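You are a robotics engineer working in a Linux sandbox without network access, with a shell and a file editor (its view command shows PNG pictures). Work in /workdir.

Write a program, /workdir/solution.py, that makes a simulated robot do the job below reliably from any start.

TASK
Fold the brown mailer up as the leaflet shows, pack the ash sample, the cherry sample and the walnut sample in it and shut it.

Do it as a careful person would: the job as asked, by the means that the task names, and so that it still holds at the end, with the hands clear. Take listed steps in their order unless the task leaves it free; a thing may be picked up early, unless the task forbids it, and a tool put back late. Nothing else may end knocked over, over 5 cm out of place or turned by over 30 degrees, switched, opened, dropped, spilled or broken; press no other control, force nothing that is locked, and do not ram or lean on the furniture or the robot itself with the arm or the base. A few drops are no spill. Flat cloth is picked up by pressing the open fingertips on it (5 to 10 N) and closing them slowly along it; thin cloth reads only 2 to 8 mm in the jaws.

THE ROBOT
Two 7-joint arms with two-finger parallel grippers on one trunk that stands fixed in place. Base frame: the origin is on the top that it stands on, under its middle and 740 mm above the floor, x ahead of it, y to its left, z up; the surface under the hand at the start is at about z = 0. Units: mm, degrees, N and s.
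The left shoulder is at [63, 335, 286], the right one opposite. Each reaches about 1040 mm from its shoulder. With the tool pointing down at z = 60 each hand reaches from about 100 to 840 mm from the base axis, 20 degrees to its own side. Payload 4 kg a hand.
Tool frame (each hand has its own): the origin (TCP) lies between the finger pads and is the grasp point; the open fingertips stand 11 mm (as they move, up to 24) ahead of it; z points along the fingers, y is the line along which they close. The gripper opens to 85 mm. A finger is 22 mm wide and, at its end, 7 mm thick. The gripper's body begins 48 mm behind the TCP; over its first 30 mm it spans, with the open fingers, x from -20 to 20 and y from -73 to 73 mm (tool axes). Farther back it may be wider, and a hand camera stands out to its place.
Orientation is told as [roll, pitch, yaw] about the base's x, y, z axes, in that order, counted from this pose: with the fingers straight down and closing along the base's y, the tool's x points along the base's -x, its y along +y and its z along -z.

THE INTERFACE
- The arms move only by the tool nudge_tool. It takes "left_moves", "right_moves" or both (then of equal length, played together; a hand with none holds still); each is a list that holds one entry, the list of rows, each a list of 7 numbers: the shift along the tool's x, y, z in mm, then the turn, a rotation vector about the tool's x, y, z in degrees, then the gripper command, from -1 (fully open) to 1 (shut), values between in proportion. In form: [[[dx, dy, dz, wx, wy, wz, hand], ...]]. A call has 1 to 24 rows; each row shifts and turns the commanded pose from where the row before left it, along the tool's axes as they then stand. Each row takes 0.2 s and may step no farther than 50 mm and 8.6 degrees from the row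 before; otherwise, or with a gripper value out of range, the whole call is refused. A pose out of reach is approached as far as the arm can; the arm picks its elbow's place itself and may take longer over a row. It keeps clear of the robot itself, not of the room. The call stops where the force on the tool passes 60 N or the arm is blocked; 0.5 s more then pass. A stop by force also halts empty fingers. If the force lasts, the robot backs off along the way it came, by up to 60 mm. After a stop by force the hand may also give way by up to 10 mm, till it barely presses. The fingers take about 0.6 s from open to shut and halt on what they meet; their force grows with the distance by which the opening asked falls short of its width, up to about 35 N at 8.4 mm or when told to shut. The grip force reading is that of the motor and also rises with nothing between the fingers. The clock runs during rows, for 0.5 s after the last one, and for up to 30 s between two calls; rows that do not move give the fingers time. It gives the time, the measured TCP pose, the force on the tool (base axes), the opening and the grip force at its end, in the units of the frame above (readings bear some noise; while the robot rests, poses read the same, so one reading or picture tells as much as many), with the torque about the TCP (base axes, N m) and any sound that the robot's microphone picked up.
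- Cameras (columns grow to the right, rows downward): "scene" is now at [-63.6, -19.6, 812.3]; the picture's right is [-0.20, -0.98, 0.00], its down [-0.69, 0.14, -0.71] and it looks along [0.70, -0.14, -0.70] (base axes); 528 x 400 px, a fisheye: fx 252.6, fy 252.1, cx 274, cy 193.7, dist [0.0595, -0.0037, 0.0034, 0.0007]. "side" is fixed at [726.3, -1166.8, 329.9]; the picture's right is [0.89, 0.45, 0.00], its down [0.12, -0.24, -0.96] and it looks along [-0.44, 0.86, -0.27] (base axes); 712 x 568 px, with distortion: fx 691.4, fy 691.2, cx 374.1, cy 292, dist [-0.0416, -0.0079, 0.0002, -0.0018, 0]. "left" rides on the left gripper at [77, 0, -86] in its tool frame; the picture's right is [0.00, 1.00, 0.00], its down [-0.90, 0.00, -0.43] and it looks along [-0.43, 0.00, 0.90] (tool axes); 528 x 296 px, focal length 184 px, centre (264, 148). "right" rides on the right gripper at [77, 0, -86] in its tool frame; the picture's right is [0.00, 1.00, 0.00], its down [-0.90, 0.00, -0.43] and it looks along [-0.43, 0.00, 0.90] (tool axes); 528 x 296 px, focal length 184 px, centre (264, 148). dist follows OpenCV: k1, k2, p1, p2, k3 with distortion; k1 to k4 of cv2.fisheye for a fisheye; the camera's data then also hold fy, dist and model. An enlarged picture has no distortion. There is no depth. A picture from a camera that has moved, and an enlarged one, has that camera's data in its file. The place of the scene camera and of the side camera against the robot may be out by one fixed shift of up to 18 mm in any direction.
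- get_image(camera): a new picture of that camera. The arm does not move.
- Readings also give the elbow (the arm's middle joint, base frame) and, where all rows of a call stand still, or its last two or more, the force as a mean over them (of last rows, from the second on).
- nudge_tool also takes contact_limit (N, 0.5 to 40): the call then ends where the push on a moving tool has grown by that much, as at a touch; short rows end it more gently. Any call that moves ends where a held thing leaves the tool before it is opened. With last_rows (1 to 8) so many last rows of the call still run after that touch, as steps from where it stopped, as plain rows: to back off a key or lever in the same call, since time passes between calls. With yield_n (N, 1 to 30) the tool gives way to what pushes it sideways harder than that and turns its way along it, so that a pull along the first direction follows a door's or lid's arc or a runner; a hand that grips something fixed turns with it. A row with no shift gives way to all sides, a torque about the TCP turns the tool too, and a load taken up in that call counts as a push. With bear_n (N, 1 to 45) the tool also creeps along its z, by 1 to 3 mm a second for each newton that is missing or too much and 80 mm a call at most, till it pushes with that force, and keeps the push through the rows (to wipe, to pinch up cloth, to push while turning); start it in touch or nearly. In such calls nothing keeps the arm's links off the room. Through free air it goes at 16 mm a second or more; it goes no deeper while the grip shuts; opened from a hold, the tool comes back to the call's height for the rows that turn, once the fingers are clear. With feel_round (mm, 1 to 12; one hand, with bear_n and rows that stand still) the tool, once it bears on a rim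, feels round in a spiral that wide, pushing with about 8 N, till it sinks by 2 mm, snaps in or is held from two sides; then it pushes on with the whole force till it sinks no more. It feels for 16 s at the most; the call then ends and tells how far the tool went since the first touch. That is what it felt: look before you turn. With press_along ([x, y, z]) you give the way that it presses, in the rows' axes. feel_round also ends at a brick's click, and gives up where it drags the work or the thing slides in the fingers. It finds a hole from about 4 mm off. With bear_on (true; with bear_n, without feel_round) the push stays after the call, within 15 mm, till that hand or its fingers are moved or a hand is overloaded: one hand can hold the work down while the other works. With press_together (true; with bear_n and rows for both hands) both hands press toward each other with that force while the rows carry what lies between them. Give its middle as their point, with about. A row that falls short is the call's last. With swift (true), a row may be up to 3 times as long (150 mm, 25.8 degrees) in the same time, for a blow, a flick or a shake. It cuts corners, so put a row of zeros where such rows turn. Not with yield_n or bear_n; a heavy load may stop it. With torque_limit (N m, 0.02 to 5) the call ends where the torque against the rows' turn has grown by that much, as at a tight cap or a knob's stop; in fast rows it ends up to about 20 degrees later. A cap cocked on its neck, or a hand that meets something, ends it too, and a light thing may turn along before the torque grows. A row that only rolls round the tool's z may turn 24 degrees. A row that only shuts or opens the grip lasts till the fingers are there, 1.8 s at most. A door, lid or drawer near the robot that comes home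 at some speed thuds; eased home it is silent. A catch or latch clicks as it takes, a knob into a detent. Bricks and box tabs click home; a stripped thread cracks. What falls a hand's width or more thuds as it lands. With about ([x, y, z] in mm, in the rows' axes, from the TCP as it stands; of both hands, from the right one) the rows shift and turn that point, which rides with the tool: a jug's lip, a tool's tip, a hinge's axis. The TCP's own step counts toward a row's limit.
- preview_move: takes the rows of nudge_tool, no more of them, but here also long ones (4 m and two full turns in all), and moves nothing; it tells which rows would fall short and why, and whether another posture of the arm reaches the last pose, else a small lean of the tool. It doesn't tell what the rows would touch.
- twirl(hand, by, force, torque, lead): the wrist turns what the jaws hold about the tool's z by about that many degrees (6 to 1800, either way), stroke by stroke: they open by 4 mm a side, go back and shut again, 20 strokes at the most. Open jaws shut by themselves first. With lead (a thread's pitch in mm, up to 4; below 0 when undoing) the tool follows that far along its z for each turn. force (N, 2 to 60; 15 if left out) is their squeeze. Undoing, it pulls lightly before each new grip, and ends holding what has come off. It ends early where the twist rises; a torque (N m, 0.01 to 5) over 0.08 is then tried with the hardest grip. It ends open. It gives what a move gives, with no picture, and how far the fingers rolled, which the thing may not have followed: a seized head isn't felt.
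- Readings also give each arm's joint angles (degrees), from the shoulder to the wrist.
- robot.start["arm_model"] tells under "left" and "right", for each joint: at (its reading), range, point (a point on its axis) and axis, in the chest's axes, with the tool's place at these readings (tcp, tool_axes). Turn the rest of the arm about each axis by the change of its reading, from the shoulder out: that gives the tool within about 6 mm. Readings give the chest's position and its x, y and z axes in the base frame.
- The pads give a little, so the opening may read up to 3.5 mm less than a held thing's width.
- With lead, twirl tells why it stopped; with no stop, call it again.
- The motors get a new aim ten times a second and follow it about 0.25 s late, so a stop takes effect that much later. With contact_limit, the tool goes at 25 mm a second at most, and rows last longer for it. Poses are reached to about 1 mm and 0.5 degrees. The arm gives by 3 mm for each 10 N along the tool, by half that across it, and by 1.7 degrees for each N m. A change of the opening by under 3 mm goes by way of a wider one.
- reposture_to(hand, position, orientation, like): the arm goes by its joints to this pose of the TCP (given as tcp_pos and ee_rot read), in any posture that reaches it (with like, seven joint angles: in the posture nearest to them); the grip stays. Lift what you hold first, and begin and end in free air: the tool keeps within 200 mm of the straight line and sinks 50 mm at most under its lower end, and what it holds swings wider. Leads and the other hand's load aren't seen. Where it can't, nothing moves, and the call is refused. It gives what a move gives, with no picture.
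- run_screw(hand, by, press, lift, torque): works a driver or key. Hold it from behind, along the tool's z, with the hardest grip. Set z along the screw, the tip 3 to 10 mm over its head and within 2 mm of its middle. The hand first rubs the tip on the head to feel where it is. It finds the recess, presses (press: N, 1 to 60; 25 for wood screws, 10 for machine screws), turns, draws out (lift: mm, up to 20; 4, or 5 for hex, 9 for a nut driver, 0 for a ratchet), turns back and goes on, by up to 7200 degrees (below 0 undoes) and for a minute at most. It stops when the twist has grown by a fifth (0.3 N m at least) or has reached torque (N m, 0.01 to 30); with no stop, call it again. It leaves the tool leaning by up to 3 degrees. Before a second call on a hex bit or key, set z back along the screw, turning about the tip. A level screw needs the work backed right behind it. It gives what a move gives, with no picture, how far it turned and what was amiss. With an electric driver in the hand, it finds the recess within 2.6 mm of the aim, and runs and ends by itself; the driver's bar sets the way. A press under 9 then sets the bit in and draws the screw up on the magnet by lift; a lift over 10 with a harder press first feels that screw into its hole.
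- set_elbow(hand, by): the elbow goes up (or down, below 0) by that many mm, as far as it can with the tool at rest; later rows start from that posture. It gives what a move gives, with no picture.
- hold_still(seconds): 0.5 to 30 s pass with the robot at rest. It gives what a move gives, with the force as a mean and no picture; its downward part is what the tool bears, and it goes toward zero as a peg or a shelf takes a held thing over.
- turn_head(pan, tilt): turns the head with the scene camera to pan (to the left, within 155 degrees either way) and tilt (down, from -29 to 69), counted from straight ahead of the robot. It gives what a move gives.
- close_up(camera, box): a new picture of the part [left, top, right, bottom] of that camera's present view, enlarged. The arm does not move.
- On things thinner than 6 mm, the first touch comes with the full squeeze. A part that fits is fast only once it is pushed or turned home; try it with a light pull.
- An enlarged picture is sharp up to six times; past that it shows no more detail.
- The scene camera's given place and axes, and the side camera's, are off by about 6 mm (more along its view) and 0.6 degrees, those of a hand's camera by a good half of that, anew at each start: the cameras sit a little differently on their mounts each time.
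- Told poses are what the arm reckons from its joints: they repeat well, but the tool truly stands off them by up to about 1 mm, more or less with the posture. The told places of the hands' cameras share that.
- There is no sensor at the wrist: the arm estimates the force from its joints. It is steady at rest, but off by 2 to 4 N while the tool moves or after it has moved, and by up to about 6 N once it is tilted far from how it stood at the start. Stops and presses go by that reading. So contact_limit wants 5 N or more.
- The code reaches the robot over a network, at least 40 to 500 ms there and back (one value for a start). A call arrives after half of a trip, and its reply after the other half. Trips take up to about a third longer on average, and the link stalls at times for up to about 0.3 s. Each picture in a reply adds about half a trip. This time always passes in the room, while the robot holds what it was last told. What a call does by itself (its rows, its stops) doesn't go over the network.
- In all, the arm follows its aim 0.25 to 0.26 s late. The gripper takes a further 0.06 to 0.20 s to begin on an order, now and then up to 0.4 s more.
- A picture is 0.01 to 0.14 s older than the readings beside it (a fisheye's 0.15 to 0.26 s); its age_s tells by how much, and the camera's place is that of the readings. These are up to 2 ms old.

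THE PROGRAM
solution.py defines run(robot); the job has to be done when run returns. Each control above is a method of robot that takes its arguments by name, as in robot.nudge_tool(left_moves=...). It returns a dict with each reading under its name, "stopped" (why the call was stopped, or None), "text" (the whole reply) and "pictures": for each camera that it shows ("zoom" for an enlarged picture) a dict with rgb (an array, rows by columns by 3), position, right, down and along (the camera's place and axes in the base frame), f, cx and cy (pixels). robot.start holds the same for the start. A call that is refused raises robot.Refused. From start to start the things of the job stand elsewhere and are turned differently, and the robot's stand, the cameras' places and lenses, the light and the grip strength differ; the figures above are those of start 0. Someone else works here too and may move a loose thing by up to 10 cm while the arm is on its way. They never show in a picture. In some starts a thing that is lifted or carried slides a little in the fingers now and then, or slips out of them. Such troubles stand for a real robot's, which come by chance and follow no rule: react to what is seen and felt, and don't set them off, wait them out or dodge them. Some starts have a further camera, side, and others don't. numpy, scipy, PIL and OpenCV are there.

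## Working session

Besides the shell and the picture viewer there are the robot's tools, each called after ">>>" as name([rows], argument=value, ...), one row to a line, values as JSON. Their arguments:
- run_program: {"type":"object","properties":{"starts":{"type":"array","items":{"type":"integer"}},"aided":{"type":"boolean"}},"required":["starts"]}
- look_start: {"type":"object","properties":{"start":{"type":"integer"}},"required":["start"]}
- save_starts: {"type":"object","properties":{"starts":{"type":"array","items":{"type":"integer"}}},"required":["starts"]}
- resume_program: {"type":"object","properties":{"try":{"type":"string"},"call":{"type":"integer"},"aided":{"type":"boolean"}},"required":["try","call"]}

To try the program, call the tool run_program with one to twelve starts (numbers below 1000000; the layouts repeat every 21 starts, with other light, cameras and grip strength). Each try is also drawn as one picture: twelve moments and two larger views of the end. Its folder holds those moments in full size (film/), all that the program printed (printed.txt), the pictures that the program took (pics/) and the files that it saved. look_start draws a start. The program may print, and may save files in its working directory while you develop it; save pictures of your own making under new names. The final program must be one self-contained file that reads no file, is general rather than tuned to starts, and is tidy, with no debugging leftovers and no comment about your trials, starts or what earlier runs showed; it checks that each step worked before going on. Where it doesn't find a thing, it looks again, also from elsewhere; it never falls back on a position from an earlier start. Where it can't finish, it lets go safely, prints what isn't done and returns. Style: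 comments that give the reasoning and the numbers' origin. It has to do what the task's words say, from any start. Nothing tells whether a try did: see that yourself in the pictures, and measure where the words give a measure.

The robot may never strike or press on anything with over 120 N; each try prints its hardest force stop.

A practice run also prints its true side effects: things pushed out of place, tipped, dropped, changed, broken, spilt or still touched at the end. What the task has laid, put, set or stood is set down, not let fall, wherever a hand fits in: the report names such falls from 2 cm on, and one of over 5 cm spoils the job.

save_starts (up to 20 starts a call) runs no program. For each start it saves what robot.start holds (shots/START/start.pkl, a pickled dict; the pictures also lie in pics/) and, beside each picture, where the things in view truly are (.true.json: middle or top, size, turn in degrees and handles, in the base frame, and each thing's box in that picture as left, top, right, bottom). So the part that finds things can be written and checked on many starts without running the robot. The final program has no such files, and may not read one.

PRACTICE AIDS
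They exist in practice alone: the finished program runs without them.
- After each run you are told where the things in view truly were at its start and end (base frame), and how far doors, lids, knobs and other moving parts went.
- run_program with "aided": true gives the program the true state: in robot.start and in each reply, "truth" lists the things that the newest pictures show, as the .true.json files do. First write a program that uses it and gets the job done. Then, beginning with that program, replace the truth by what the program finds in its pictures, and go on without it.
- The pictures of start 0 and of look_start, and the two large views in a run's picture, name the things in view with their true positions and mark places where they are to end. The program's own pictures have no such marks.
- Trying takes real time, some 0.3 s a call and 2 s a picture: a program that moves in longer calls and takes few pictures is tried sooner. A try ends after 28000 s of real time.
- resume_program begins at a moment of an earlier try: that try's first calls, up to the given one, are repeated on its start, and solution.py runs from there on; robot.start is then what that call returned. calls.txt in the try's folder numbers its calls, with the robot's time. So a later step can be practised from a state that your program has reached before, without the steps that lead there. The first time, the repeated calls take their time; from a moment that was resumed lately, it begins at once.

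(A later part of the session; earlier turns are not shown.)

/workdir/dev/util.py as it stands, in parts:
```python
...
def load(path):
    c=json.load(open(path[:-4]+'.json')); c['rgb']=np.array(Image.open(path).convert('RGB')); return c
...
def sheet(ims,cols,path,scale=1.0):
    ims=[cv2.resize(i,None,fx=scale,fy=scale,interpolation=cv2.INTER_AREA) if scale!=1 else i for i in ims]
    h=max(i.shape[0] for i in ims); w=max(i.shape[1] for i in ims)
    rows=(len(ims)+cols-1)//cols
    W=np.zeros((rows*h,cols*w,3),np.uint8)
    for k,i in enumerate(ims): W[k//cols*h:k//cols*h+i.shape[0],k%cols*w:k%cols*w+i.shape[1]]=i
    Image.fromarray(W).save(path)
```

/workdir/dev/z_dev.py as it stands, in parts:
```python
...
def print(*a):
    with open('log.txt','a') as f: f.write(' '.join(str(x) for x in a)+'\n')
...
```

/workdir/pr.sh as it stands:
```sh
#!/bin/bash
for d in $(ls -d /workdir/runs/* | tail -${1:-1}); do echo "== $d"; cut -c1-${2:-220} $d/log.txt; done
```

```bash
cd /workdir && cat dev/a_geom.py dev/b_arm.py dev/c_blank.py
```

```text
import math

import numpy as np
import cv2
from scipy.spatial.transform import Rotation

# ---------------------------------------------------------------- geometry

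HANDS = ("left", "right")
UP = np.array([0., 0., 1.])
FINGERS_DOWN = np.diag([-1., 1., -1.])    # the tool's axes at [0, 0, 0]


def vec(*a):
    return np.array(a, float)


def unit(v):
    return np.asarray(v, float) / (np.linalg.norm(v) + 1e-12)


def cos(deg):
    return np.cos(np.radians(deg))


def sin(deg):
    return np.sin(np.radians(deg))


def wrap(deg):
    return (deg + 180) % 360 - 180


def heading(v):
    return np.degrees(np.arctan2(v[1], v[0]))


def toward(deg):
    return vec(cos(deg), sin(deg), 0)


def turn(axis, deg):
    return Rotation.from_rotvec(unit(axis) * np.radians(deg)).as_matrix()


def angle_between(R0, R1):
    return np.degrees(Rotation.from_matrix(R0.T @ R1).magnitude())


def tool(camera_side, lean_to=UP, lean=0):
    """Fingers down, camera toward `camera_side`; then the wrist is leant toward `lean_to`."""
    x = unit(camera_side)
    R = np.column_stack([x, np.cross(-UP, x), -UP])
    return turn(np.cross(UP, lean_to), lean) @ R if lean else R


class Frame:
    """A place and a heading on the table."""

    def __init__(self, centre, yaw):
        self.c, self.yaw, self.M = vec(centre[0], centre[1], 0), float(wrap(yaw)), turn(UP, yaw)
        self.U, self.V = self.M.T[:2]

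    def __call__(self, u, v, z=0):
        return self.c + self.M @ vec(u, v, z)

    def out(self, points):
        return self.c + np.asarray(points, float) @ self.M.T

    def local(self, points):
        return (np.asarray(points, float) - self.c) @ self.M


# The table runs obliquely past the robot: these point to its back and along it to the right.
BACK, ALONG = toward(45), toward(-45)


def st(back, along):
    return back * BACK + along * ALONG


# ---------------------------------------------------------------- the arms

# Shoulder, link lengths and joint senses are read off robot.start["arm_model"].
SHOULDER = {"left": vec(60, 330, 286), "right": vec(60, -330, 286)}
SENSE = {"left": vec(-1, 1, 1, 1, 1, 1, 1), "right": vec(1, 1, -1, 1, -1, 1, -1)}
RANGE = np.array([[-175, 175], [-126, 126], [-175, 175], [2, 145], [-175, 175], [-117, 117], [-175, 175]])
UPPER_ARM, FOREARM, WRIST_TO_TCP = 420.8, 314.4, 309.5
TIP = 23.8    # the shut fingertips stand this far ahead of the TCP


def arm_points(hand, p, R, swivel=0):
    """Shoulder, elbow and wrist for a tool pose (swivel 0: elbow at its highest), or None."""
    S, W = SHOULDER[hand], p - WRIST_TO_TCP * R[:, 2]
    d = np.linalg.norm(W - S)
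    if not 245 < d < UPPER_ARM + FOREARM - 1:    # 245: the elbow's limit of 145 degrees
        return None
    n = (W - S) / d
    along = (UPPER_ARM ** 2 - FOREARM ** 2 + d * d) / (2 * d)
    return S, S + along * n + np.sqrt(UPPER_ARM ** 2 - along ** 2) * (turn(n, swivel) @ unit(UP - n * n[2])), W


def joints(hand, p, R, swivel=0, flip=False):
    """Joint angles for a tool pose, or None where it is out of reach."""
    points = arm_points(hand, p, R, swivel)
    if points is None:
        return None
    S, E, W = points
    q, M = [], np.eye(3)
    for link, flipped in ((E - S, False), (W - E, False), (R[:, 2], flip)):
        d = M.T @ unit(link)
        roll, bend = heading(d), np.degrees(np.arccos(np.clip(d[2], -1, 1)))
        q += [roll + 180, -bend] if flipped else [roll, bend]
        M = M @ turn(UP, q[-2]) @ turn([0, 1, 0], q[-1])
    return wrap(vec(*q, heading(-M.T @ R[:, 0])) * SENSE[hand])


def spare(q):
    """Degrees left to the nearest joint limit."""
    return -99. if q is None else float(np.minimum(q - RANGE[:, 0], RANGE[:, 1] - q).min())


class Trouble(Exception):
    """A step did not come out as it should."""


class Rig:
    """Moves the hands through poses given in the base frame, and checks that they got there."""

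    def __init__(self, robot):
        self.robot, self.now = robot, robot.start
        self.aim = {h: self.pose(h) for h in HANDS}    # rows count from the commanded pose
        self.opening = {h: float(np.clip(self.width(h), 0, 85)) for h in HANDS}

    def pose(self, hand):
        R = Rotation.from_euler("xyz", self.now[hand + "_ee_rot"], degrees=True).as_matrix()
        return vec(*self.now[hand + "_tcp_pos"]), R @ FINGERS_DOWN

    def force(self, hand):
        return vec(*self.now[hand + "_wrist_force"])

    def width(self, hand):
        return self.now[hand + "_gripper_width"]

    def call(self, control, **arguments):
        reply = getattr(self.robot, control)(**arguments)
        if "left_tcp_pos" in reply:
            self.now = reply
        return reply

    def rows(self, ways, step, swing):
        """Rows for one or both hands. A way is a list of (position, axes[, opening])."""
        rows = {h: [] for h in ways}
        state = {h: (*self.aim[h], self.opening[h]) for h in ways}
        for i in range(max(map(len, ways.values()))):
            goals, count = {}, 1
            for h, way in ways.items():
                p, R, *w = way[min(i, len(way) - 1)]
                goals[h] = (p, R, w[0] if w else state[h][2])
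                count = max(count, np.linalg.norm(p - state[h][0]) / step, angle_between(state[h][1], R) / swing)
            count = int(np.ceil(count - 1e-6))
            for h, (p, R, w) in goals.items():
                p0, axes, w0 = state[h]
                spin = Rotation.from_matrix(axes.T @ R).as_rotvec() / count
                for k in range(1, count + 1):
                    grip = np.clip(1 - (w0 + (w - w0) * k / count) / 42.5, -1, 1)
                    rows[h].append([float(x) for x in (*axes.T @ (p - p0) / count, *np.degrees(spin), grip)])
                    axes = axes @ Rotation.from_rotvec(spin).as_matrix()
                state[h] = (p, R, w)
        return rows, state

    def move(self, ways, step=40, swing=8, rest=0, **options):
        """Plays the ways together. Returns True where a contact_limit ended the move."""
        rows, goal = self.rows(ways, step, swing)
        for h in rows:
            rows[h] += [[0.] * 6 + rows[h][-1][6:]] * rest
        for first in range(0, len(next(iter(rows.values()))), 24):
            reply = self.call("nudge_tool", **{h + "_moves": [r[first:first + 24]] for h, r in rows.items()}, **options)
            short = "out of reach" in reply["text"]
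            if reply["stopped"] or short:
                for h in ways:
                    p = self.pose(h)[0]
                    if "as far along" in (reply["stopped"] or "") and len(ways[h]) == 1:
                        line = unit(goal[h][0] - self.aim[h][0])    # the aim stays on the rows' line
                        self.aim[h] = (self.aim[h][0] + line * ((p - self.aim[h][0]) @ line), goal[h][1])
                    else:
                        self.aim[h] = self.pose(h)
                    self.opening[h] = goal[h][2]
                if "contact_limit" in options and not short:
                    return True
                raise Trouble("the %s hand stopped short: %s" % (" and ".join(ways), reply["stopped"] or "out of reach"))
        for h in ways:
            self.aim[h], self.opening[h] = goal[h][:2], goal[h][2]
        return False

    def to(self, hand, p, R=None, opening=None, **options):
        R = self.aim[hand][1] if R is None else R
        return self.move({hand: [(p, R, self.opening[hand] if opening is None else opening)]}, **options)

    def by(self, hand, shift, **options):
        return self.to(hand, self.aim[hand][0] + shift, **options)

    def grip(self, hand, opening):
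        self.to(hand, self.aim[hand][0], opening=opening)

    def posture(self, hand, p, R, swivel=0):
        """Goes by the joints, into the posture with the elbow up and the most room to the limits."""
        like = max((joints(hand, p, R, swivel, flip) for flip in (False, True)), key=spare)
        if like is None:
            raise Trouble("a pose of the %s hand is out of reach" % hand)
        self.call("reposture_to", hand=hand, position=p.tolist(), like=like.tolist(),
                  orientation=Rotation.from_matrix(R @ FINGERS_DOWN).as_euler("xyz", degrees=True).tolist())
        there = self.pose(hand)
        if np.linalg.norm(there[0] - p) > 5 or angle_between(there[1], R) > 3:
            self.aim[hand] = there
            raise Trouble("the %s arm did not reach its posture" % hand)
        self.aim[hand] = (p, R)


# ---------------------------------------------------------------- the mailer

# The mailer's own frame: u along its base, v toward the lid, origin under the base's middle.
# All measures were taken from enlarged pictures of the blank. The card is 3 thick.
HALF_OUTLINE = vec((0, -129.5), (101, -129.5), (133, -125), (157, -112), (157, -62), (173, -62), (179, -59),
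                   (245, -55), (245, 55), (179, 59), (173, 62), (157, 62), (157, 112), (133, 125), (101, 127.5),
                   (101, 134), (110, 137), (125, 149), (140, 167), (152, 185), (152, 223), (93, 244.5),
                   (89, 251), (89, 295), (84, 306), (72, 311.5))
OUTLINE = np.vstack([HALF_OUTLINE, HALF_OUTLINE[:0:-1] * [-1, 1]])

# Where it is folded: both hands reach all of it, and the lid's wings clear the right arm's foot.
STATION = Frame(st(40, 415), 150)
MAST = vec(-5, 0, 0)


def densely(outline, gap):
    ends = zip(outline, np.roll(outline, -1, 0))
    return np.vstack([np.linspace(a, b, int(np.linalg.norm(b - a) / gap) + 1, endpoint=False) for a, b in ends])


def off_segment(P, A, B):
    """Distance of the points P from the segments A-B."""
    k = np.clip(((P - A) * (B - A)).sum(-1) / ((B - A) ** 2).sum(-1), 0, 1)
    return np.linalg.norm(P - A - k[..., None] * (B - A), axis=-1)
```

```bash
cd /workdir && cat dev/d_steer.py dev/z_dev.py dev/e8.py dev/p3.py dev/p1.py dev/e11.py dry.py
```

```text
# ---------------------------------------------------------------- steering the flat blank

# A fingertip grips the card no better than the table does, so the blank cannot be dragged by
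# pressing on it. Two fingertips in opposite notches of its outline hold it captive without any
# force. Each notch: its corner, and the headings in which its two edges face.
NOTCHES = {"front": ((157, -62), (0, -90)), "back": ((157, 62), (0, 90)),
           "wing": ((98.5, 127.7), (85, -51)), "tuck": ((91, 245), (0, 70))}
OPPOSITE = [("back", "front"), ("tuck", "front"), ("wing", "front"), ("wing", "wing"), ("tuck", "wing")]
CAGES = sorted({pair[::order] for a, b in OPPOSITE for side in (1, -1) for order in (1, -1)
                for pair in [((a, side), (b, -side))]})
PIVOT = vec(0, 53, 0)    # middle of the smallest circle round the blank


def notch(name, side, out=0, tip_heading=None):
    """Where the middle of the shut tips (22 by 13) stands in a notch, or `out` mm before that."""
    corner, faces = NOTCHES[name]
    normals = np.array([toward(a)[:2] * [side, 1] for a in faces])
    if tip_heading is None:
        clear = [12, 12]
    else:
        clear = 1 + 11 * abs(normals @ toward(tip_heading)[:2]) + 6.5 * abs(normals @ toward(tip_heading + 90)[:2])
    return vec(*(np.multiply(corner, [side, 1]) + np.linalg.solve(normals, clear) + out * unit(normals.sum(0))), 0)


def needed_lean(hand, P):
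    """Degrees by which the wrist must lean toward its shoulder (below 0: away) to put the tips at P."""
    d = np.linalg.norm((P - SHOULDER[hand])[..., :2], axis=-1)
    return np.degrees(np.arcsin(np.clip((d - np.clip(d, 275, 705)) / (WRIST_TO_TCP + TIP), -1, 1)))


def tips_at(P, R):
    """The pose that puts the middle of the shut fingertips over P and their lowest corner at its height."""
    lowest = min((R @ vec(x, y, TIP))[2] for x in (-10, 10) for y in (-6, 6))
    return P - vec(*(R[:2, 2] * TIP), lowest), R, 0


def reaching(hand, P, camera_side):
    """Shut fingertips at P, as upright as the arm's reach allows."""
    return tips_at(P, tool(camera_side, unit((SHOULDER[hand] - P) * [1, 1, 0]), needed_lean(hand, P)))


class Route:
    """Cost to the station from every pose on a grid (back, along, yaw), for every cage."""
    STEP, SWING, NEW_CAGE = 15., 7.5, 12.

    def __init__(self, leaflet_foot):
        goal = STATION.out(PIVOT)
        self.axes = [goal @ BACK + self.STEP * np.arange(-13, 4), goal @ ALONG + self.STEP * np.arange(-9, 12),
                     STATION.yaw + np.arange(0, 360, self.SWING)]
        back, along, yaw = np.meshgrid(*self.axes, indexing="ij")
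        pivots = back[..., None] * BACK + along[..., None] * ALONG
        c, s = cos(yaw)[..., None], sin(yaw)[..., None]

        def placed(point):
            u, v = point[0] - PIVOT[0], point[1] - PIVOT[1]
            return pivots + c * vec(u, v, 0) + s * vec(-v, u, 0)

        def gap(P, Q):
            return np.linalg.norm((P - Q)[..., :2], axis=-1)

        # Tight poses and leaning hands are dear but not barred, so that any start can be left.
        room = np.min([np.minimum(leaflet_foot - placed(p) @ BACK, gap(placed(p), MAST) - 60)
                       for p in densely(OUTLINE, 40)], axis=0)
        foot = {h: SHOULDER[h] * [1, 1, 0] for h in HANDS}
        tolls = []
        for cage in CAGES:
            L, R = (placed(notch(*n, out=10)) for n in cage)
            lean = np.maximum(needed_lean("left", L), -needed_lean("right", R))
            free = ((lean < 16) & (gap(R, foot["right"]) < 700) & (gap(L, MAST) > 170)
                    & (np.maximum(L @ BACK, R @ BACK) < leaflet_foot - 55)
                    # 165: a hand with its camera beside the other arm's links
                    & (off_segment(L, foot["right"], R) > 165) & (off_segment(R, foot["left"], L) > 200)
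                    & (off_segment(foot["right"], foot["left"], L) > 165))
            tolls.append(np.where(free, 1 + lean / 6 + np.where(room > 15, 0, 25 - room), np.inf))
        self.toll = np.array(tolls, np.float32)
        self.moves = [m for m in np.ndindex(3, 3, 3) if m != (1, 1, 1)]
        self.cost, before = np.full(self.toll.shape, np.inf, np.float32), None
        self.cost[:, 13, 9, 0] = np.where(np.isfinite(self.toll[:, 13, 9, 0]), 0, np.inf)
        while not np.array_equal(self.cost, before):
            before = self.cost
            cost = np.minimum(before, self.onward().min(0))
            self.cost = np.where(np.isfinite(self.toll), np.minimum(cost, cost.min(0) + self.NEW_CAGE), np.inf)

    def onward(self):
        """The cost by way of each neighbouring pose."""
        wide = np.pad(self.cost, [(0, 0), (1, 1), (1, 1), (0, 0)], constant_values=np.inf)
        wide, n = np.pad(wide, [(0, 0)] * 3 + [(1, 1)], "wrap"), self.cost.shape
        return np.array([wide[:, i:i + n[1], j:j + n[2], k:k + n[3]] + math.hypot(i - 1, j - 1, k - 1) * self.toll
                         for i, j, k in self.moves])

    def frame(self, cell):
        back, along, yaw = (axis[i] for axis, i in zip(self.axes, cell))
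        return Frame(st(back, along) - turn(UP, yaw) @ PIVOT, yaw)

    def strokes(self, blank):
        """[(cage, poses)] that take the blank to the station."""
        P = blank.out(PIVOT)
        back, along, yaw = np.meshgrid(*self.axes, indexing="ij")
        off = np.sqrt(((back - P @ BACK) ** 2 + (along - P @ ALONG) ** 2) / self.STEP ** 2
                      + (wrap(yaw - blank.yaw) / self.SWING) ** 2)
        entry = np.where(off < 1.5, self.cost.min(0) + 3 * off, np.inf)    # by way of a grid pose close by
        if not np.isfinite(entry.min()):
            raise Trouble("the mailer lies where the hands cannot steer it")
        cell = np.unravel_index(entry.argmin(), entry.shape)
        onward, strokes = self.onward(), []
        while not strokes or self.cost[(slice(None), *cell)].min() > 0:
            cage, poses = self.cost[(slice(None), *cell)].argmin(), [self.frame(cell)]
            while 0 < self.cost[(cage, *cell)] > onward[(slice(None), cage, *cell)].min() - 1e-3:
                i, j, k = self.moves[onward[(slice(None), cage, *cell)].argmin()]
                cell = (cell[0] + i - 1, cell[1] + j - 1, (cell[2] + k - 1) % len(self.axes[2]))
                poses.append(self.frame(cell))
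            strokes.append((CAGES[cage], poses if strokes else [blank] + poses))
        return strokes


CAMERA_SIDE = -30    # heading of both hand cameras while steering: away from shoulders and leaflet


def stroke(rig, cage, poses):
    """Closes the cage round the blank, takes it through the poses and opens the cage again."""
    def ways(steps):
        return {h: [reaching(h, blank.out(notch(*n, out, CAMERA_SIDE - blank.yaw)) + z * UP, toward(CAMERA_SIDE))
                    for blank, out, z in steps] for h, n in zip(HANDS, cage)}

    # The tips' corners are rounded, so they must graze the table to meet the card squarely.
    rig.move(ways([(poses[0], 22, 70), (poses[0], 22, 8)]))
    rig.move(ways([(poses[0], 22, -.2), (poses[0], 0, -.2)]), step=8)
    rig.move(ways([(blank, 0, -.2) for blank in poses[1:]]), step=22)
    rig.move(ways([(poses[-1], 8, 1), (poses[-1], 8, 70)]))


import os, traceback, builtins
from PIL import Image
def variant():
    for k in range(100):
        try: os.close(os.open(f'/tmp/var_{RUNID}_{k}',os.O_CREAT|os.O_EXCL)); return k
        except FileExistsError: pass
def print(*a):
    with open('log.txt','a') as f: f.write(' '.join(str(x) for x in a)+'\n')
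def dproject(cam,P):
    d=np.asarray(P,float)-np.array(cam['position'])
    x=d@np.array(cam['right']); y=d@np.array(cam['down']); z=d@np.array(cam['along'])
    a,b=x/z,y/z
    if cam.get('model')=='fisheye':
        r=np.hypot(x,y)+1e-9; th=np.arctan2(r,z); k=cam['dist']
        td=th*(1+k[0]*th**2+k[1]*th**4+k[2]*th**6+k[3]*th**8)
        a,b=x/r*td,y/r*td
    return cam['cx']+cam['f']*a,cam['cy']+cam.get('fy',cam['f'])*b
class Dev(Rig):
    def __init__(s,robot):
        s.truth={}; s.n=0; s.cams={}; s.B=None; s.ncall=0
        super().__init__(robot); s.note(robot.start)
    def note(s,r):
        if r.get('truth'): s.fresh=[t['name'] for t in r['truth']]
        for t in (r.get('truth') or []): s.truth[t['name']]=t
    def call(s,control,**a):
        r=super().call(control,**a); s.note(r); s.ncall+=1
        for l in r['text'].split('\n'):
            if any(w in l.lower() for w in('click','thud','sound','crack','hear')): print('   SOUND',l[:150])
        return r
    def say(s,tag,hands=HANDS,q=False):
        f=lambda v:' '.join(f'{x:.1f}' for x in v)
        B=s.B or Frame((0,0),0)
        print(tag,f"#{s.ncall} t{s.now['clock']:.0f}",' | '.join(f"{h[0]} {f(B.local(s.pose(h)[0]))} F {f(s.force(h)@B.M)} w{s.width(h):.0f}"+(f" q{np.round(s.now[h+'_joint angles']).astype(int).tolist()}" if q else '') for h in hands))
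    def save(s,c,tag):
        s.n+=1
        im=c['rgb'].copy(); cv2.putText(im,tag,(4,16),0,.55,(255,255,0),2)
        Image.fromarray(im).save(f's{s.n:02d}_{tag}.png')
    def pic(s,cam,tag=None):
        c=s.call('get_image',camera=cam)['pictures'][cam]
        if tag: s.save(c,tag)
        return c
    def look(s,tag,at=(0,0,60),half=260,cam='side'):
        if cam not in s.cams: s.cams[cam]=s.robot.start.get('pictures',{}).get(cam) or s.pic(cam)
        c=s.cams[cam]; P=s.B(*at)
        u,v=dproject(c,P); k=c['f']*half/np.linalg.norm(P-c['position'])
        H,W=c['rgb'].shape[:2]
        box=[int(max(0,u-k)),int(max(0,v-k*H/W)),int(min(W,u+k)),int(min(H,v+k*H/W))]
        z=s.call('close_up',camera=cam,box=box)['pictures']['zoom']
        s.save(z,tag); s.angles(tag)
    def angles(s,tag=''):
        if 'brown mailer' not in s.truth: return
        ab=lambda n:''.join(w[0].upper() if w in('left','right') else w[:3] for w in n.split()[2:] if w not in('wall','flap'))
        m=s.truth['brown mailer']; d=s.B.local(vec(*m['centre']))
        print('  >',tag,' '.join(f"{ab(n)}={t['now']:.0f}"+('' if n in s.fresh else '?') for n,t in s.truth.items() if 'now' in t and abs(t['now'])>1.5),f"| box {d[0]:.0f} {d[1]:.0f} {d[2]:.0f} yaw {wrap(m['yaw']-s.B.yaw):.0f} tilt {m['tilt']}")
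    def truebox(s):
        t=s.truth['brown mailer']; s.B=Frame(t['centre'],t['yaw']); return s.B
def run(robot):
    try: main(Dev(robot))
    except Exception: print(traceback.format_exc()[-900:])
def tostation(b):
    b.move({h:[(b.aim[h][0]*[1,1,0]+340*UP,b.aim[h][1],0)] for h in HANDS})
    for h,p in (('right',st(0,600)),('left',st(100,280))):
        b.posture(h,p+320*UP,tool(toward(CAMERA_SIDE)))
    route=Route(225)
    for i in range(6):
        B=b.truebox()
        if np.linalg.norm(B.c-STATION.c)<12 and abs(wrap(B.yaw-STATION.yaw))<4: break
        cage,poses=route.strokes(B)[0]
        stroke(b,cage,poses); b.B=poses[-1]; b.say(str(cage),q=True); b.look('stroke')
def main(b):
    tostation(b); B=b.truebox(); U,W=B.U,B.V
    RL=tool(-W,U,35); RR=tool(-W)
    b.move({'left':[(B(90,0,90),RL)],'right':[(B(-200,-60,90),RR)]}); b.to('right',B(-60,-140,80)); b.say('ready',q=True)
    press(b,'left',B(65,0,3),RL); b.say('hold',q=True); b.look('hold')
    at=lift(b,'right',B(-60,-61.5),-W,68.5,RR); b.look('lifted')
    b.to('right',at(72,34)); b.look('free40')
    b.move({'right':[(at(r,z),RR) for r,z in((75,12),(58,14),(50,24),(42,33),(30,42),(15,47),(1.5,48))]},step=8); b.say('90'); b.look('held90')
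    b.to('right',at(50,48)); b.look('free90')
    for a in(105,115):
        b.to('right',at(1.5+48/np.tan(np.radians(a)),48),step=10); b.say(f'{a}'); b.look(f'held{a}')
        b.to('right',at(40,48)); b.look(f'free{a}')
    b.call('hold_still',seconds=20); b.look('20s')
def pad(P,out,cam,lean=0,deep=0):
    """outer finger's pad at P, `deep` from its tip; hand open"""
    R=tool(cam,out,lean); s=np.sign(R[:,1]@out)
    return P-R@vec(0,s*42.5,11-deep),R,85
def hold(b,h,P,R,n=25):
    p=tips_at(P,R)[0]
    b.move({h:[(p+30*UP,R,0),(p+4*UP,R)]}); b.to(h,p-n/2.5*UP,step=5,rest=1)
def pry(b,h,H,out,L,cam,pre=4,upto=40):
    at=lambda r,z:pad(H*vec(1,1,0)+out*r+z*UP,out,cam,5)
    b.move({h:[at(L+9,30),at(L+9,6),at(L+6,2)]})
    b.move({h:[at(L+3,0),at(L-pre,0)]},step=4); b.say('edge',[h])
    b.move({h:[at((L-pre)*cos(a),(L-pre)*sin(a)) for a in np.linspace(0,upto,9)[1:]]}); b.say('lifted',[h])
    return at
def corner(R,d):
    a=R.T@d
    return R@(vec(11*np.sign(a[0]),0,TIP) if abs(a[0])>abs(a[1]) else vec(0,7*np.sign(a[1]),TIP))
def tipat(P,R):
    low=min((R@vec(x,y,TIP))[2] for x in(-11,11) for y in(-7,7))
    c=R@vec(0,0,TIP); return P-vec(c[0],c[1],low)
def press(b,h,P,R,n=30):
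    p=tipat(P,R)
    b.move({h:[(p+30*UP,R,0),(p+5*UP,R)]}); b.to(h,p-4*UP,contact_limit=6)
    b.call('nudge_tool',**{h+'_moves':[[[0,0,0,0,0,0,1]]*4]},bear_n=n,bear_on=True,press_along=(R.T@-UP).tolist())
def unpress(b,h,up=25):
    b.aim[h]=b.pose(h); b.by(h,up*UP); b.aim[h]=b.pose(h)
def drag2(b,B0,B1,uv,R):
    at=lambda B,z:{h:[(tipat(B(*uv[h],z),R[h]),R[h],0)] for h in uv}
    b.move(at(B0,20)); b.move(at(B0,-6),step=8); b.say('pressed')
    dy=wrap(B1.yaw-B0.yaw); way={h:[] for h in uv}
    for k in np.linspace(0,1,9)[1:]:
        for h,w in at(Frame(B0.c+(B1.c-B0.c)*k,B0.yaw+dy*k),-6).items(): way[h]+=w
    b.move(way,step=15); b.say('dragged')
    b.move(at(B1,30))
def lift(b,h,H,out,L,R,upto=40,pre=8,n=8):
    c=corner(R,-out); at=lambda r,z:H*vec(1,1,0)+out*r+z*UP-c
    b.to(h,at(L+8,8),R); b.to(h,at(L+8,-3),contact_limit=6)
    z0=(b.pose(h)[0]+c)[2]; b.say(f'table {z0:.1f}',[h])
    b.to(h,at(L+8,z0+.3)); b.to(h,at(L-pre,z0),step=3); b.say('edge',[h])
    b.move({h:[(at((L-pre)*cos(a),z0+(L-pre*a/upto)*sin(a)),R) for a in np.linspace(0,upto,n+1)[1:]]}); b.say('lifted',[h])
    return at
def main(b):
    b.B=STATION; b.look('start'); B=b.truebox(); U,W=B.U,B.V
    RL=tool(toward(-60),toward(100),25)
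    b.move({'left':[(B(40,-50,90),RL)]}); hold(b,'left',B(20,-40,3),RL); b.say('hold',q=True)
    at=pry(b,'right',B(-40,250.4),W,61.1,-U); b.look('tuck40',at=(0,150,60))
    b.move({'right':[at(58,36),at(66,20)]}); b.look('free',at=(0,150,60))
    O=B(-40,61.5,1.5)
    tip=lambda a,r,lean:pad(O+r*(W*cos(a)+UP*sin(a)),W,-U,lean,12)
    b.move({'right':[tip(9,256,35),tip(7,243,35)]},step=10); b.say('under',['right'],q=True); b.look('under',at=(0,150,60))
    for way in([(15,241,35),(25,240,35),(35,239,30),(45,238,25)],[(55,238,20),(65,238,15),(75,238,10),(85,238,5),(97,238,0)],[(110,238,0)],[(75,250,0)]):
        b.move({'right':[tip(*w) for w in way]},step=20); b.look(str(way[-1][0]),at=(0,100,110))
    b.call('hold_still',seconds=20); b.look('20s',at=(0,100,110)); b.say('end',q=True)
"""kinematic dry run of solution.py: python3 dry.py start [station]"""
import sys,os,pickle,copy,runpy,tempfile,numpy as np
from scipy.spatial.transform import Rotation as Rot
sys.path.insert(0,'/workdir/dev'); from util import truth
G=runpy.run_path('/workdir/solution.py')
class Refused(Exception): pass
class Mock:
    Refused=Refused
    def __init__(s,n,station):
        s.start=pickle.load(open(f'/workdir/shots/{n}/start.pkl','rb')); s.tr=truth(n)
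        if station: s.tr['brown mailer'].update(centre=list(G['STATION'].c),yaw=G['STATION'].yaw)
        s.start['truth']=list(s.tr.values()); s.r={k:v for k,v in s.start.items() if k not in('pictures','truth')}
        s.r.update(stopped=None,text='')
        s.P={h:[np.array(s.r[h+'_tcp_pos'],float),G['FINGERS_DOWN'].copy()] for h in('left','right')}; s.bad=set(); s.n=0
    def reply(s,**k):
        s.n+=1
        for h,(p,R) in s.P.items():
            s.r[h+'_tcp_pos']=list(p); s.r[h+'_ee_rot']=list(Rot.from_matrix(R@G['FINGERS_DOWN']).as_euler('xyz',degrees=True))
            q=max((G['joints'](h,p,R,0,f) for f in(0,1)),key=G['spare'])
            if q is not None: s.r[h+'_joint angles']=list(q)
        return dict(s.r,**k)
    def chk(s,h):
        p,R=s.P[h]; m=max(G['spare'](G['joints'](h,p,R,0,f)) for f in(0,1))
        if m<2 and (s.n,h) not in s.bad: s.bad.add((s.n,h)); print('DRY call',s.n+1,h,'margin',round(m),p.round(),'wrist dist',round(np.linalg.norm(p-309.5*R[:,2]-G['SHOULDER'][h])))
    def nudge_tool(s,left_moves=None,right_moves=None,contact_limit=None,**k):
        stop=None
        for h,m in(('left',left_moves),('right',right_moves)):
            if not m: continue
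            assert 1<=len(m[0])<=24
            for r in m[0]:
                r=np.array(r); assert np.linalg.norm(r[:3])<=50.01 and (np.linalg.norm(r[3:6])<=8.61 or abs(r[5])<=24 and np.linalg.norm(r[:5])<1e-6) and abs(r[6])<=1,r
                p,R=s.P[h]; s.P[h]=[p+R@r[:3],R@Rot.from_rotvec(np.radians(r[3:6])).as_matrix()]; s.chk(h)
                s.r[h+'_gripper_width']=(1-r[6])*42.5
            n=len(m[0])
        s.r['clock']+=.2*n+.7
        return s.reply(stopped=stop)
    def reposture_to(s,hand,position,orientation,like=None):
        s.P[hand]=[np.array(position),Rot.from_euler('xyz',orientation,degrees=True).as_matrix()@G['FINGERS_DOWN']]; s.chk(hand); s.r['clock']+=5; return s.reply()
    def get_image(s,camera): return s.reply(pictures={camera:copy.deepcopy(s.start['pictures'][camera])},truth=list(s.tr.values()))
    def close_up(s,camera,box): return s.reply(pictures={'zoom':copy.deepcopy(s.start['pictures'][camera])},truth=list(s.tr.values()))
    def hold_still(s,seconds): return s.reply()
    def set_elbow(s,hand,by): return s.reply()
    def turn_head(s,pan,tilt): return s.reply()
os.chdir(tempfile.mkdtemp()); m=Mock(int(sys.argv[1]),len(sys.argv)>2); G['run'](m)
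if os.path.exists('log.txt'):
    t=open('log.txt').read(); print(t if os.environ.get('V') else t[t.index('Traceback'):] if 'Traceback' in t else t[-600:] if 'File "' in t else 'ok')
print('calls',m.n,'clock',round(m.r['clock']))
```

```bash
cd /workdir && ls runs | tail -5; ls start0/pics; ls pics | head -50; ./pr.sh 1; ls runs/021*
```

```text
017_start17
018_start17
019_start17
020_start17
021_start17
000_left.json
000_left.png
000_right.json
000_right.png
000_scene.json
000_scene.png
000_side.json
000_side.png
mast.png
outline.png
sheet.png
sides.png
tops.png
== /workdir/runs/021_start17
  > start  | box 1 2 2 yaw 0 tilt 0
hold #5 t41 l 25.7 -47.2 28.6 F 3.9 -1.6 16.7 w0 q[51, 48, -14, 100, 8, 9, -6] | r -110.2 254.6 94.4 F -0.6 0.6 0.4 w0 q[-35, 22, 10, 129, -7, 30, 20]
edge #7 t44 r -42.8 270.4 14.9 F -1.6 8.6 -0.2 w86
lifted #8 t46 r -43.5 258.7 52.6 F -2.5 11.7 2.2 w86
  > tuck40 tuc=8 lid=8 | box -1 -8 2 yaw 1 tilt 0
  > free  | box -1 -8 2 yaw 1 tilt 0
under #12 t50 r -40.3 267.5 54.7 F 0.2 0.5 0.3 w85 q[-88, 41, -13, 125, -22, 44, 65]
  > under  | box -1 -8 2 yaw 1 tilt 0
  > 45  | box -1 -8 2 yaw 1 tilt 0
  > 97  | box -1 -8 2 yaw 1 tilt 0
  > 110  | box -1 -8 2 yaw 1 tilt 0
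  > 75  | box -1 -8 2 yaw 1 tilt 0
  > 20s  | box -2 -7 2 yaw 1 tilt 0
end #23 t83 l 23.3 -48.1 28.7 F 0.7 -3.6 15.2 w0 q[51, 48, -13, 100, 8, 9, -6] | r -38.9 84.5 242.3 F -0.5 -0.6 0.0 w85 q[-55, -3, -45, 121, -2, 61, -19]
calls.txt
film
film.png
log.txt
pics
printed.txt
s01_start.png
s02_tuck40.png
s03_free.png
s04_under.png
s05_45.png
s06_97.png
s07_110.png
s08_75.png
s09_20s.png
solution.py
```

View /workdir/start0/pics/000_scene.png

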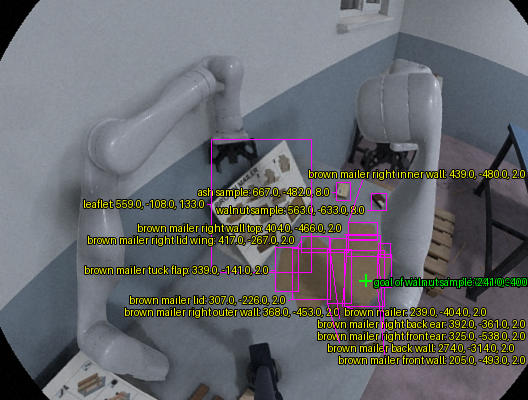

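View /workdir/start0/pics/000_side.png

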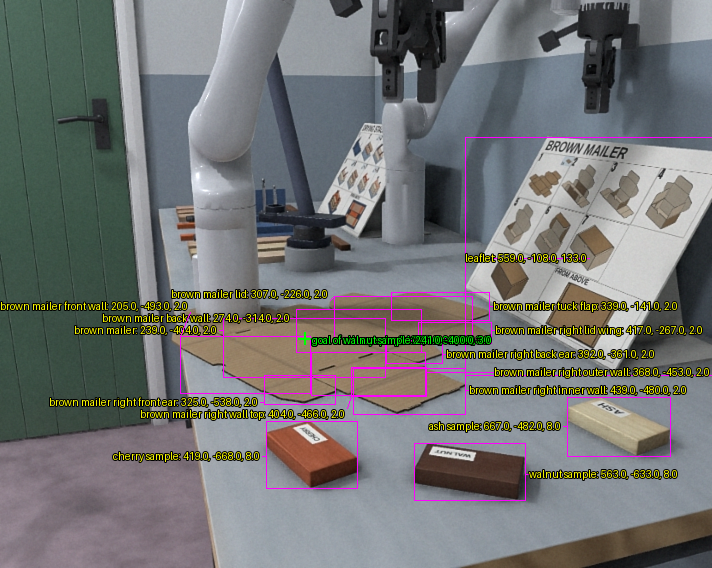

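```bash
cd /workdir && python3 - <<'E'
import json
t=json.load(open('shots/17/pics/000_side.true.json')) if __import__('os').path.exists('shots/17/pics/000_side.true.json') else None
import glob; print(glob.glob('shots/17/*'),glob.glob('shots/17/pics/*'))
for x in (t if isinstance(t,list) else t.get('things',t)): print(json.dumps(x)[:420])
E
ls runs/001*/ runs/001*/pics runs/002*/ runs/002*/pics | head -60; cat dev/util.py
```

```text
['shots/17/start.pkl', 'shots/17/pics'] ['shots/17/pics/000_scene.png', 'shots/17/pics/000_left.json', 'shots/17/pics/000_left.png', 'shots/17/pics/000_side.true.json', 'shots/17/pics/000_scene.json', 'shots/17/pics/000_scene.true.json', 'shots/17/pics/000_right.true.json', 'shots/17/pics/000_right.png', 'shots/17/pics/000_left.true.json', 'shots/17/pics/000_side.json', 'shots/17/pics/000_right.json', 'shots/17/pics/000_side.png']
{"name": "brown mailer", "centre": [282.0, -366.0, 2.0], "size": [206.0, 123.0, 3.0], "yaw": -170.0, "tilt": 0, "foot_top_z": [0.0, 3.0], "box": [257, 324, 375, 347]}
{"name": "ash sample", "centre": [453.0, -730.0, 8.0], "size": [90.0, 48.0, 16.0], "yaw": 83.0, "tilt": 0, "foot_top_z": [0.0, 16.0], "box": [377, 392, 423, 430]}
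{"name": "brown mailer inside", "top": [282.0, -370.0, 3.0], "size": [162.0, 96.0], "yaw": -170.0}
{"name": "cherry sample", "centre": [518.0, -658.0, 8.0], "size": [90.0, 48.0, 16.0], "yaw": 145.0, "tilt": 0, "foot_top_z": [0.0, 16.0], "box": [414, 376, 484, 410]}
{"name": "walnut sample", "centre": [663.0, -526.0, 8.0], "size": [90.0, 48.0, 16.0], "yaw": -173.0, "tilt": 0, "foot_top_z": [0.0, 16.0], "box": [507, 355, 570, 375]}
{"name": "leaflet", "centre": [531.0, -78.0, 133.0], "size": [420.0, 193.0, 265.0], "yaw": -41.0, "tilt": 0, "foot_top_z": [0.0, 265.0], "box": [352, 172, 557, 328]}
{"name": "brown mailer left lid wing", "centre": [432.0, -532.0, 2.0], "handles": [[460.0, -539.0, 2.0]], "moves": "turns", "axis": [0.18, -0.98, 0.0], "pivot": [406.0, -535.0, 2.0], "now": 0.0, "shut_open": [90.0, 0.0], "box": [373, 356, 417, 379]}
{"name": "brown mailer left front ear", "centre": [390.0, -249.0, 2.0], "handles": [[412.0, -249.0, 2.0]], "moves": "turns", "axis": [0.18, -0.98, 0.0], "pivot": [362.0, -252.0, 2.0], "now": -0.0, "shut_open": [90.0, 0.0], "box": [364, 315, 396, 324]}
{"name": "brown mailer lid", "centre": [316.0, -553.0, 2.0], "moves": "turns", "axis": [-0.98, -0.18, 0.0], "pivot": [305.0, -494.0, 2.0], "now": 0.0, "shut_open": [90.0, 0.0], "box": [258, 355, 382, 385]}
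{"name": "brown mailer left back ear", "centre": [424.0, -436.0, 2.0], "handles": [[445.0, -428.0, 2.0]], "moves": "turns", "axis": [0.18, -0.98, 0.0], "pivot": [397.0, -443.0, 2.0], "now": 0.0, "shut_open": [90.0, 0.0], "box": [373, 343, 410, 356]}
{"name": "brown mailer tuck flap", "centre": [333.0, -642.0, 2.0], "handles": [[337.0, -665.0, 2.0]], "moves": "turns", "axis": [-0.98, -0.18, 0.0], "pivot": [327.0, -612.0, 2.0], "now": -0.0, "shut_open": [90.0, 0.0], "box": [261, 380, 381, 399]}
{"name": "brown mailer back wall", "centre": [299.0, -460.0, 2.0], "moves": "turns", "axis": [-0.98, -0.18, 0.0], "pivot": [293.0, -426.0, 2.0], "now": -0.0, "shut_open": [90.0, 0.0], "box": [256, 343, 378, 359]}
{"name": "brown mailer front wall", "centre": [264.0, -272.0, 2.0], "moves": "turns", "axis": [0.98, 0.18, 0.0], "pivot": [270.0, -305.0, 2.0], "now": 0.0, "shut_open": [90.0, 0.0], "box": [261, 315, 367, 327]}
{"name": "brown mailer left outer wall", "centre": [417.0, -341.0, 2.0], "moves": "turns", "axis": [0.18, -0.98, 0.0], "pivot": [383.0, -347.0, 2.0], "now": 0.0, "shut_open": [90.0, 0.0], "box": [368, 323, 415, 344]}
{"name": "brown mailer right lid wing", "centre": [200.0, -575.0, 2.0], "handles": [[177.0, -592.0, 2.0]], "moves": "turns", "axis": [-0.18, 0.98, 0.0], "pivot": [225.0, -568.0, 2.0], "now": 0.0, "shut_open": [90.0, 0.0], "box": [220, 359, 261, 383]}
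{"name": "brown mailer left wall top", "centre": [455.0, -334.0, 2.0], "moves": "turns", "axis": [0.18, -0.98, 0.0], "pivot": [451.0, -334.0, 2.0], "now": 0.0, "shut_open": [90.0, 0.0], "box": [405, 324, 417, 343]}
runs/002_start0/:
blank_zoom.png
calls.txt
film
film.png
leaf1_zoom.png
leaf2_zoom.png
leaf3_zoom.png
leaf4_zoom.png
leaf_zoom.png
pics
printed.txt
solution.py

runs/002_start0/pics:
000_left.json
000_left.png
000_right.json
000_right.png
000_scene.json
000_scene.png
000_side.json
000_side.png
001_zoom.json
001_zoom.png
002_zoom.json
002_zoom.png
003_zoom.json
003_zoom.png
004_zoom.json
004_zoom.png
005_zoom.json
005_zoom.png
006_zoom.json
006_zoom.png
007_right.json
007_right.png
import numpy as np, cv2, json, glob, pickle
from PIL import Image
def project(cam,P):
    P=np.asarray(P,float)
    d=P-np.array(cam['position'])
    x=d@np.array(cam['right']); y=d@np.array(cam['down']); z=d@np.array(cam['along'])
    ok=z>5
    zz=np.where(ok,z,1)
    a,b=x/zz,y/zz
    m=cam.get('model')
    if m=='fisheye':
        r=np.hypot(x,y)+1e-9; th=np.arctan2(r,z); k=cam['dist']
        td=th*(1+k[0]*th**2+k[1]*th**4+k[2]*th**6+k[3]*th**8)
        a,b=x/r*td,y/r*td; ok=th<1.4
    elif m=='radial':
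        k1,k2,p1,p2,k3=cam['dist']; r2=a*a+b*b
        ok&=r2<1.2
        s=1+k1*r2+k2*r2**2+k3*r2**3
        a,b=a*s+2*p1*a*b+p2*(r2+2*a*a), b*s+p1*(r2+2*b*b)+2*p2*a*b
    u=cam['cx']+cam['f']*a; v=cam['cy']+cam.get('fy',cam['f'])*b
    return np.where(ok,u,-1e4),np.where(ok,v,-1e4)
def topview(cam,x0=-250,x1=900,y0=-950,y1=450,res=2.0,z=0):
    # picture: up = +x, left = +y
    xs=np.arange(x1,x0,-res); ys=np.arange(y1,y0,-res)
    X,Y=np.meshgrid(xs,ys,indexing='ij')
    u,v=project(cam,np.stack([X,Y,np.full_like(X,z)],-1))
    return cv2.remap(cam['rgb'],(u-.5).astype(np.float32),(v-.5).astype(np.float32),cv2.INTER_LINEAR)
def load(path):
    c=json.load(open(path[:-4]+'.json')); c['rgb']=np.array(Image.open(path).convert('RGB')); return c
def truth(s):
    th={}
    for f in glob.glob(f'/workdir/shots/{s}/pics/*.true.json'):
        for t in json.load(open(f))['things']: th[t['name']]=t
    return th
def sheet(ims,cols,path,scale=1.0):
    ims=[cv2.resize(i,None,fx=scale,fy=scale,interpolation=cv2.INTER_AREA) if scale!=1 else i for i in ims]
    h=max(i.shape[0] for i in ims); w=max(i.shape[1] for i in ims)
    rows=(len(ims)+cols-1)//cols
    W=np.zeros((rows*h,cols*w,3),np.uint8)
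    for k,i in enumerate(ims): W[k//cols*h:k//cols*h+i.shape[0],k%cols*w:k%cols*w+i.shape[1]]=i
    Image.fromarray(W).save(path)ls: cannot access 'runs/001*/': No such file or directory
ls: cannot access 'runs/001*/pics': No such file or directory
```

```bash
cd /workdir && python3 - <<'E'
import sys; sys.path.insert(0,'dev')
from util import *
sheet([np.array(Image.open(f'runs/002_start0/leaf{i}_zoom.png').convert('RGB')) for i in (1,2,3,4)],2,'pics/sheet.png',1.0)
E
```

```text
(no output)
```

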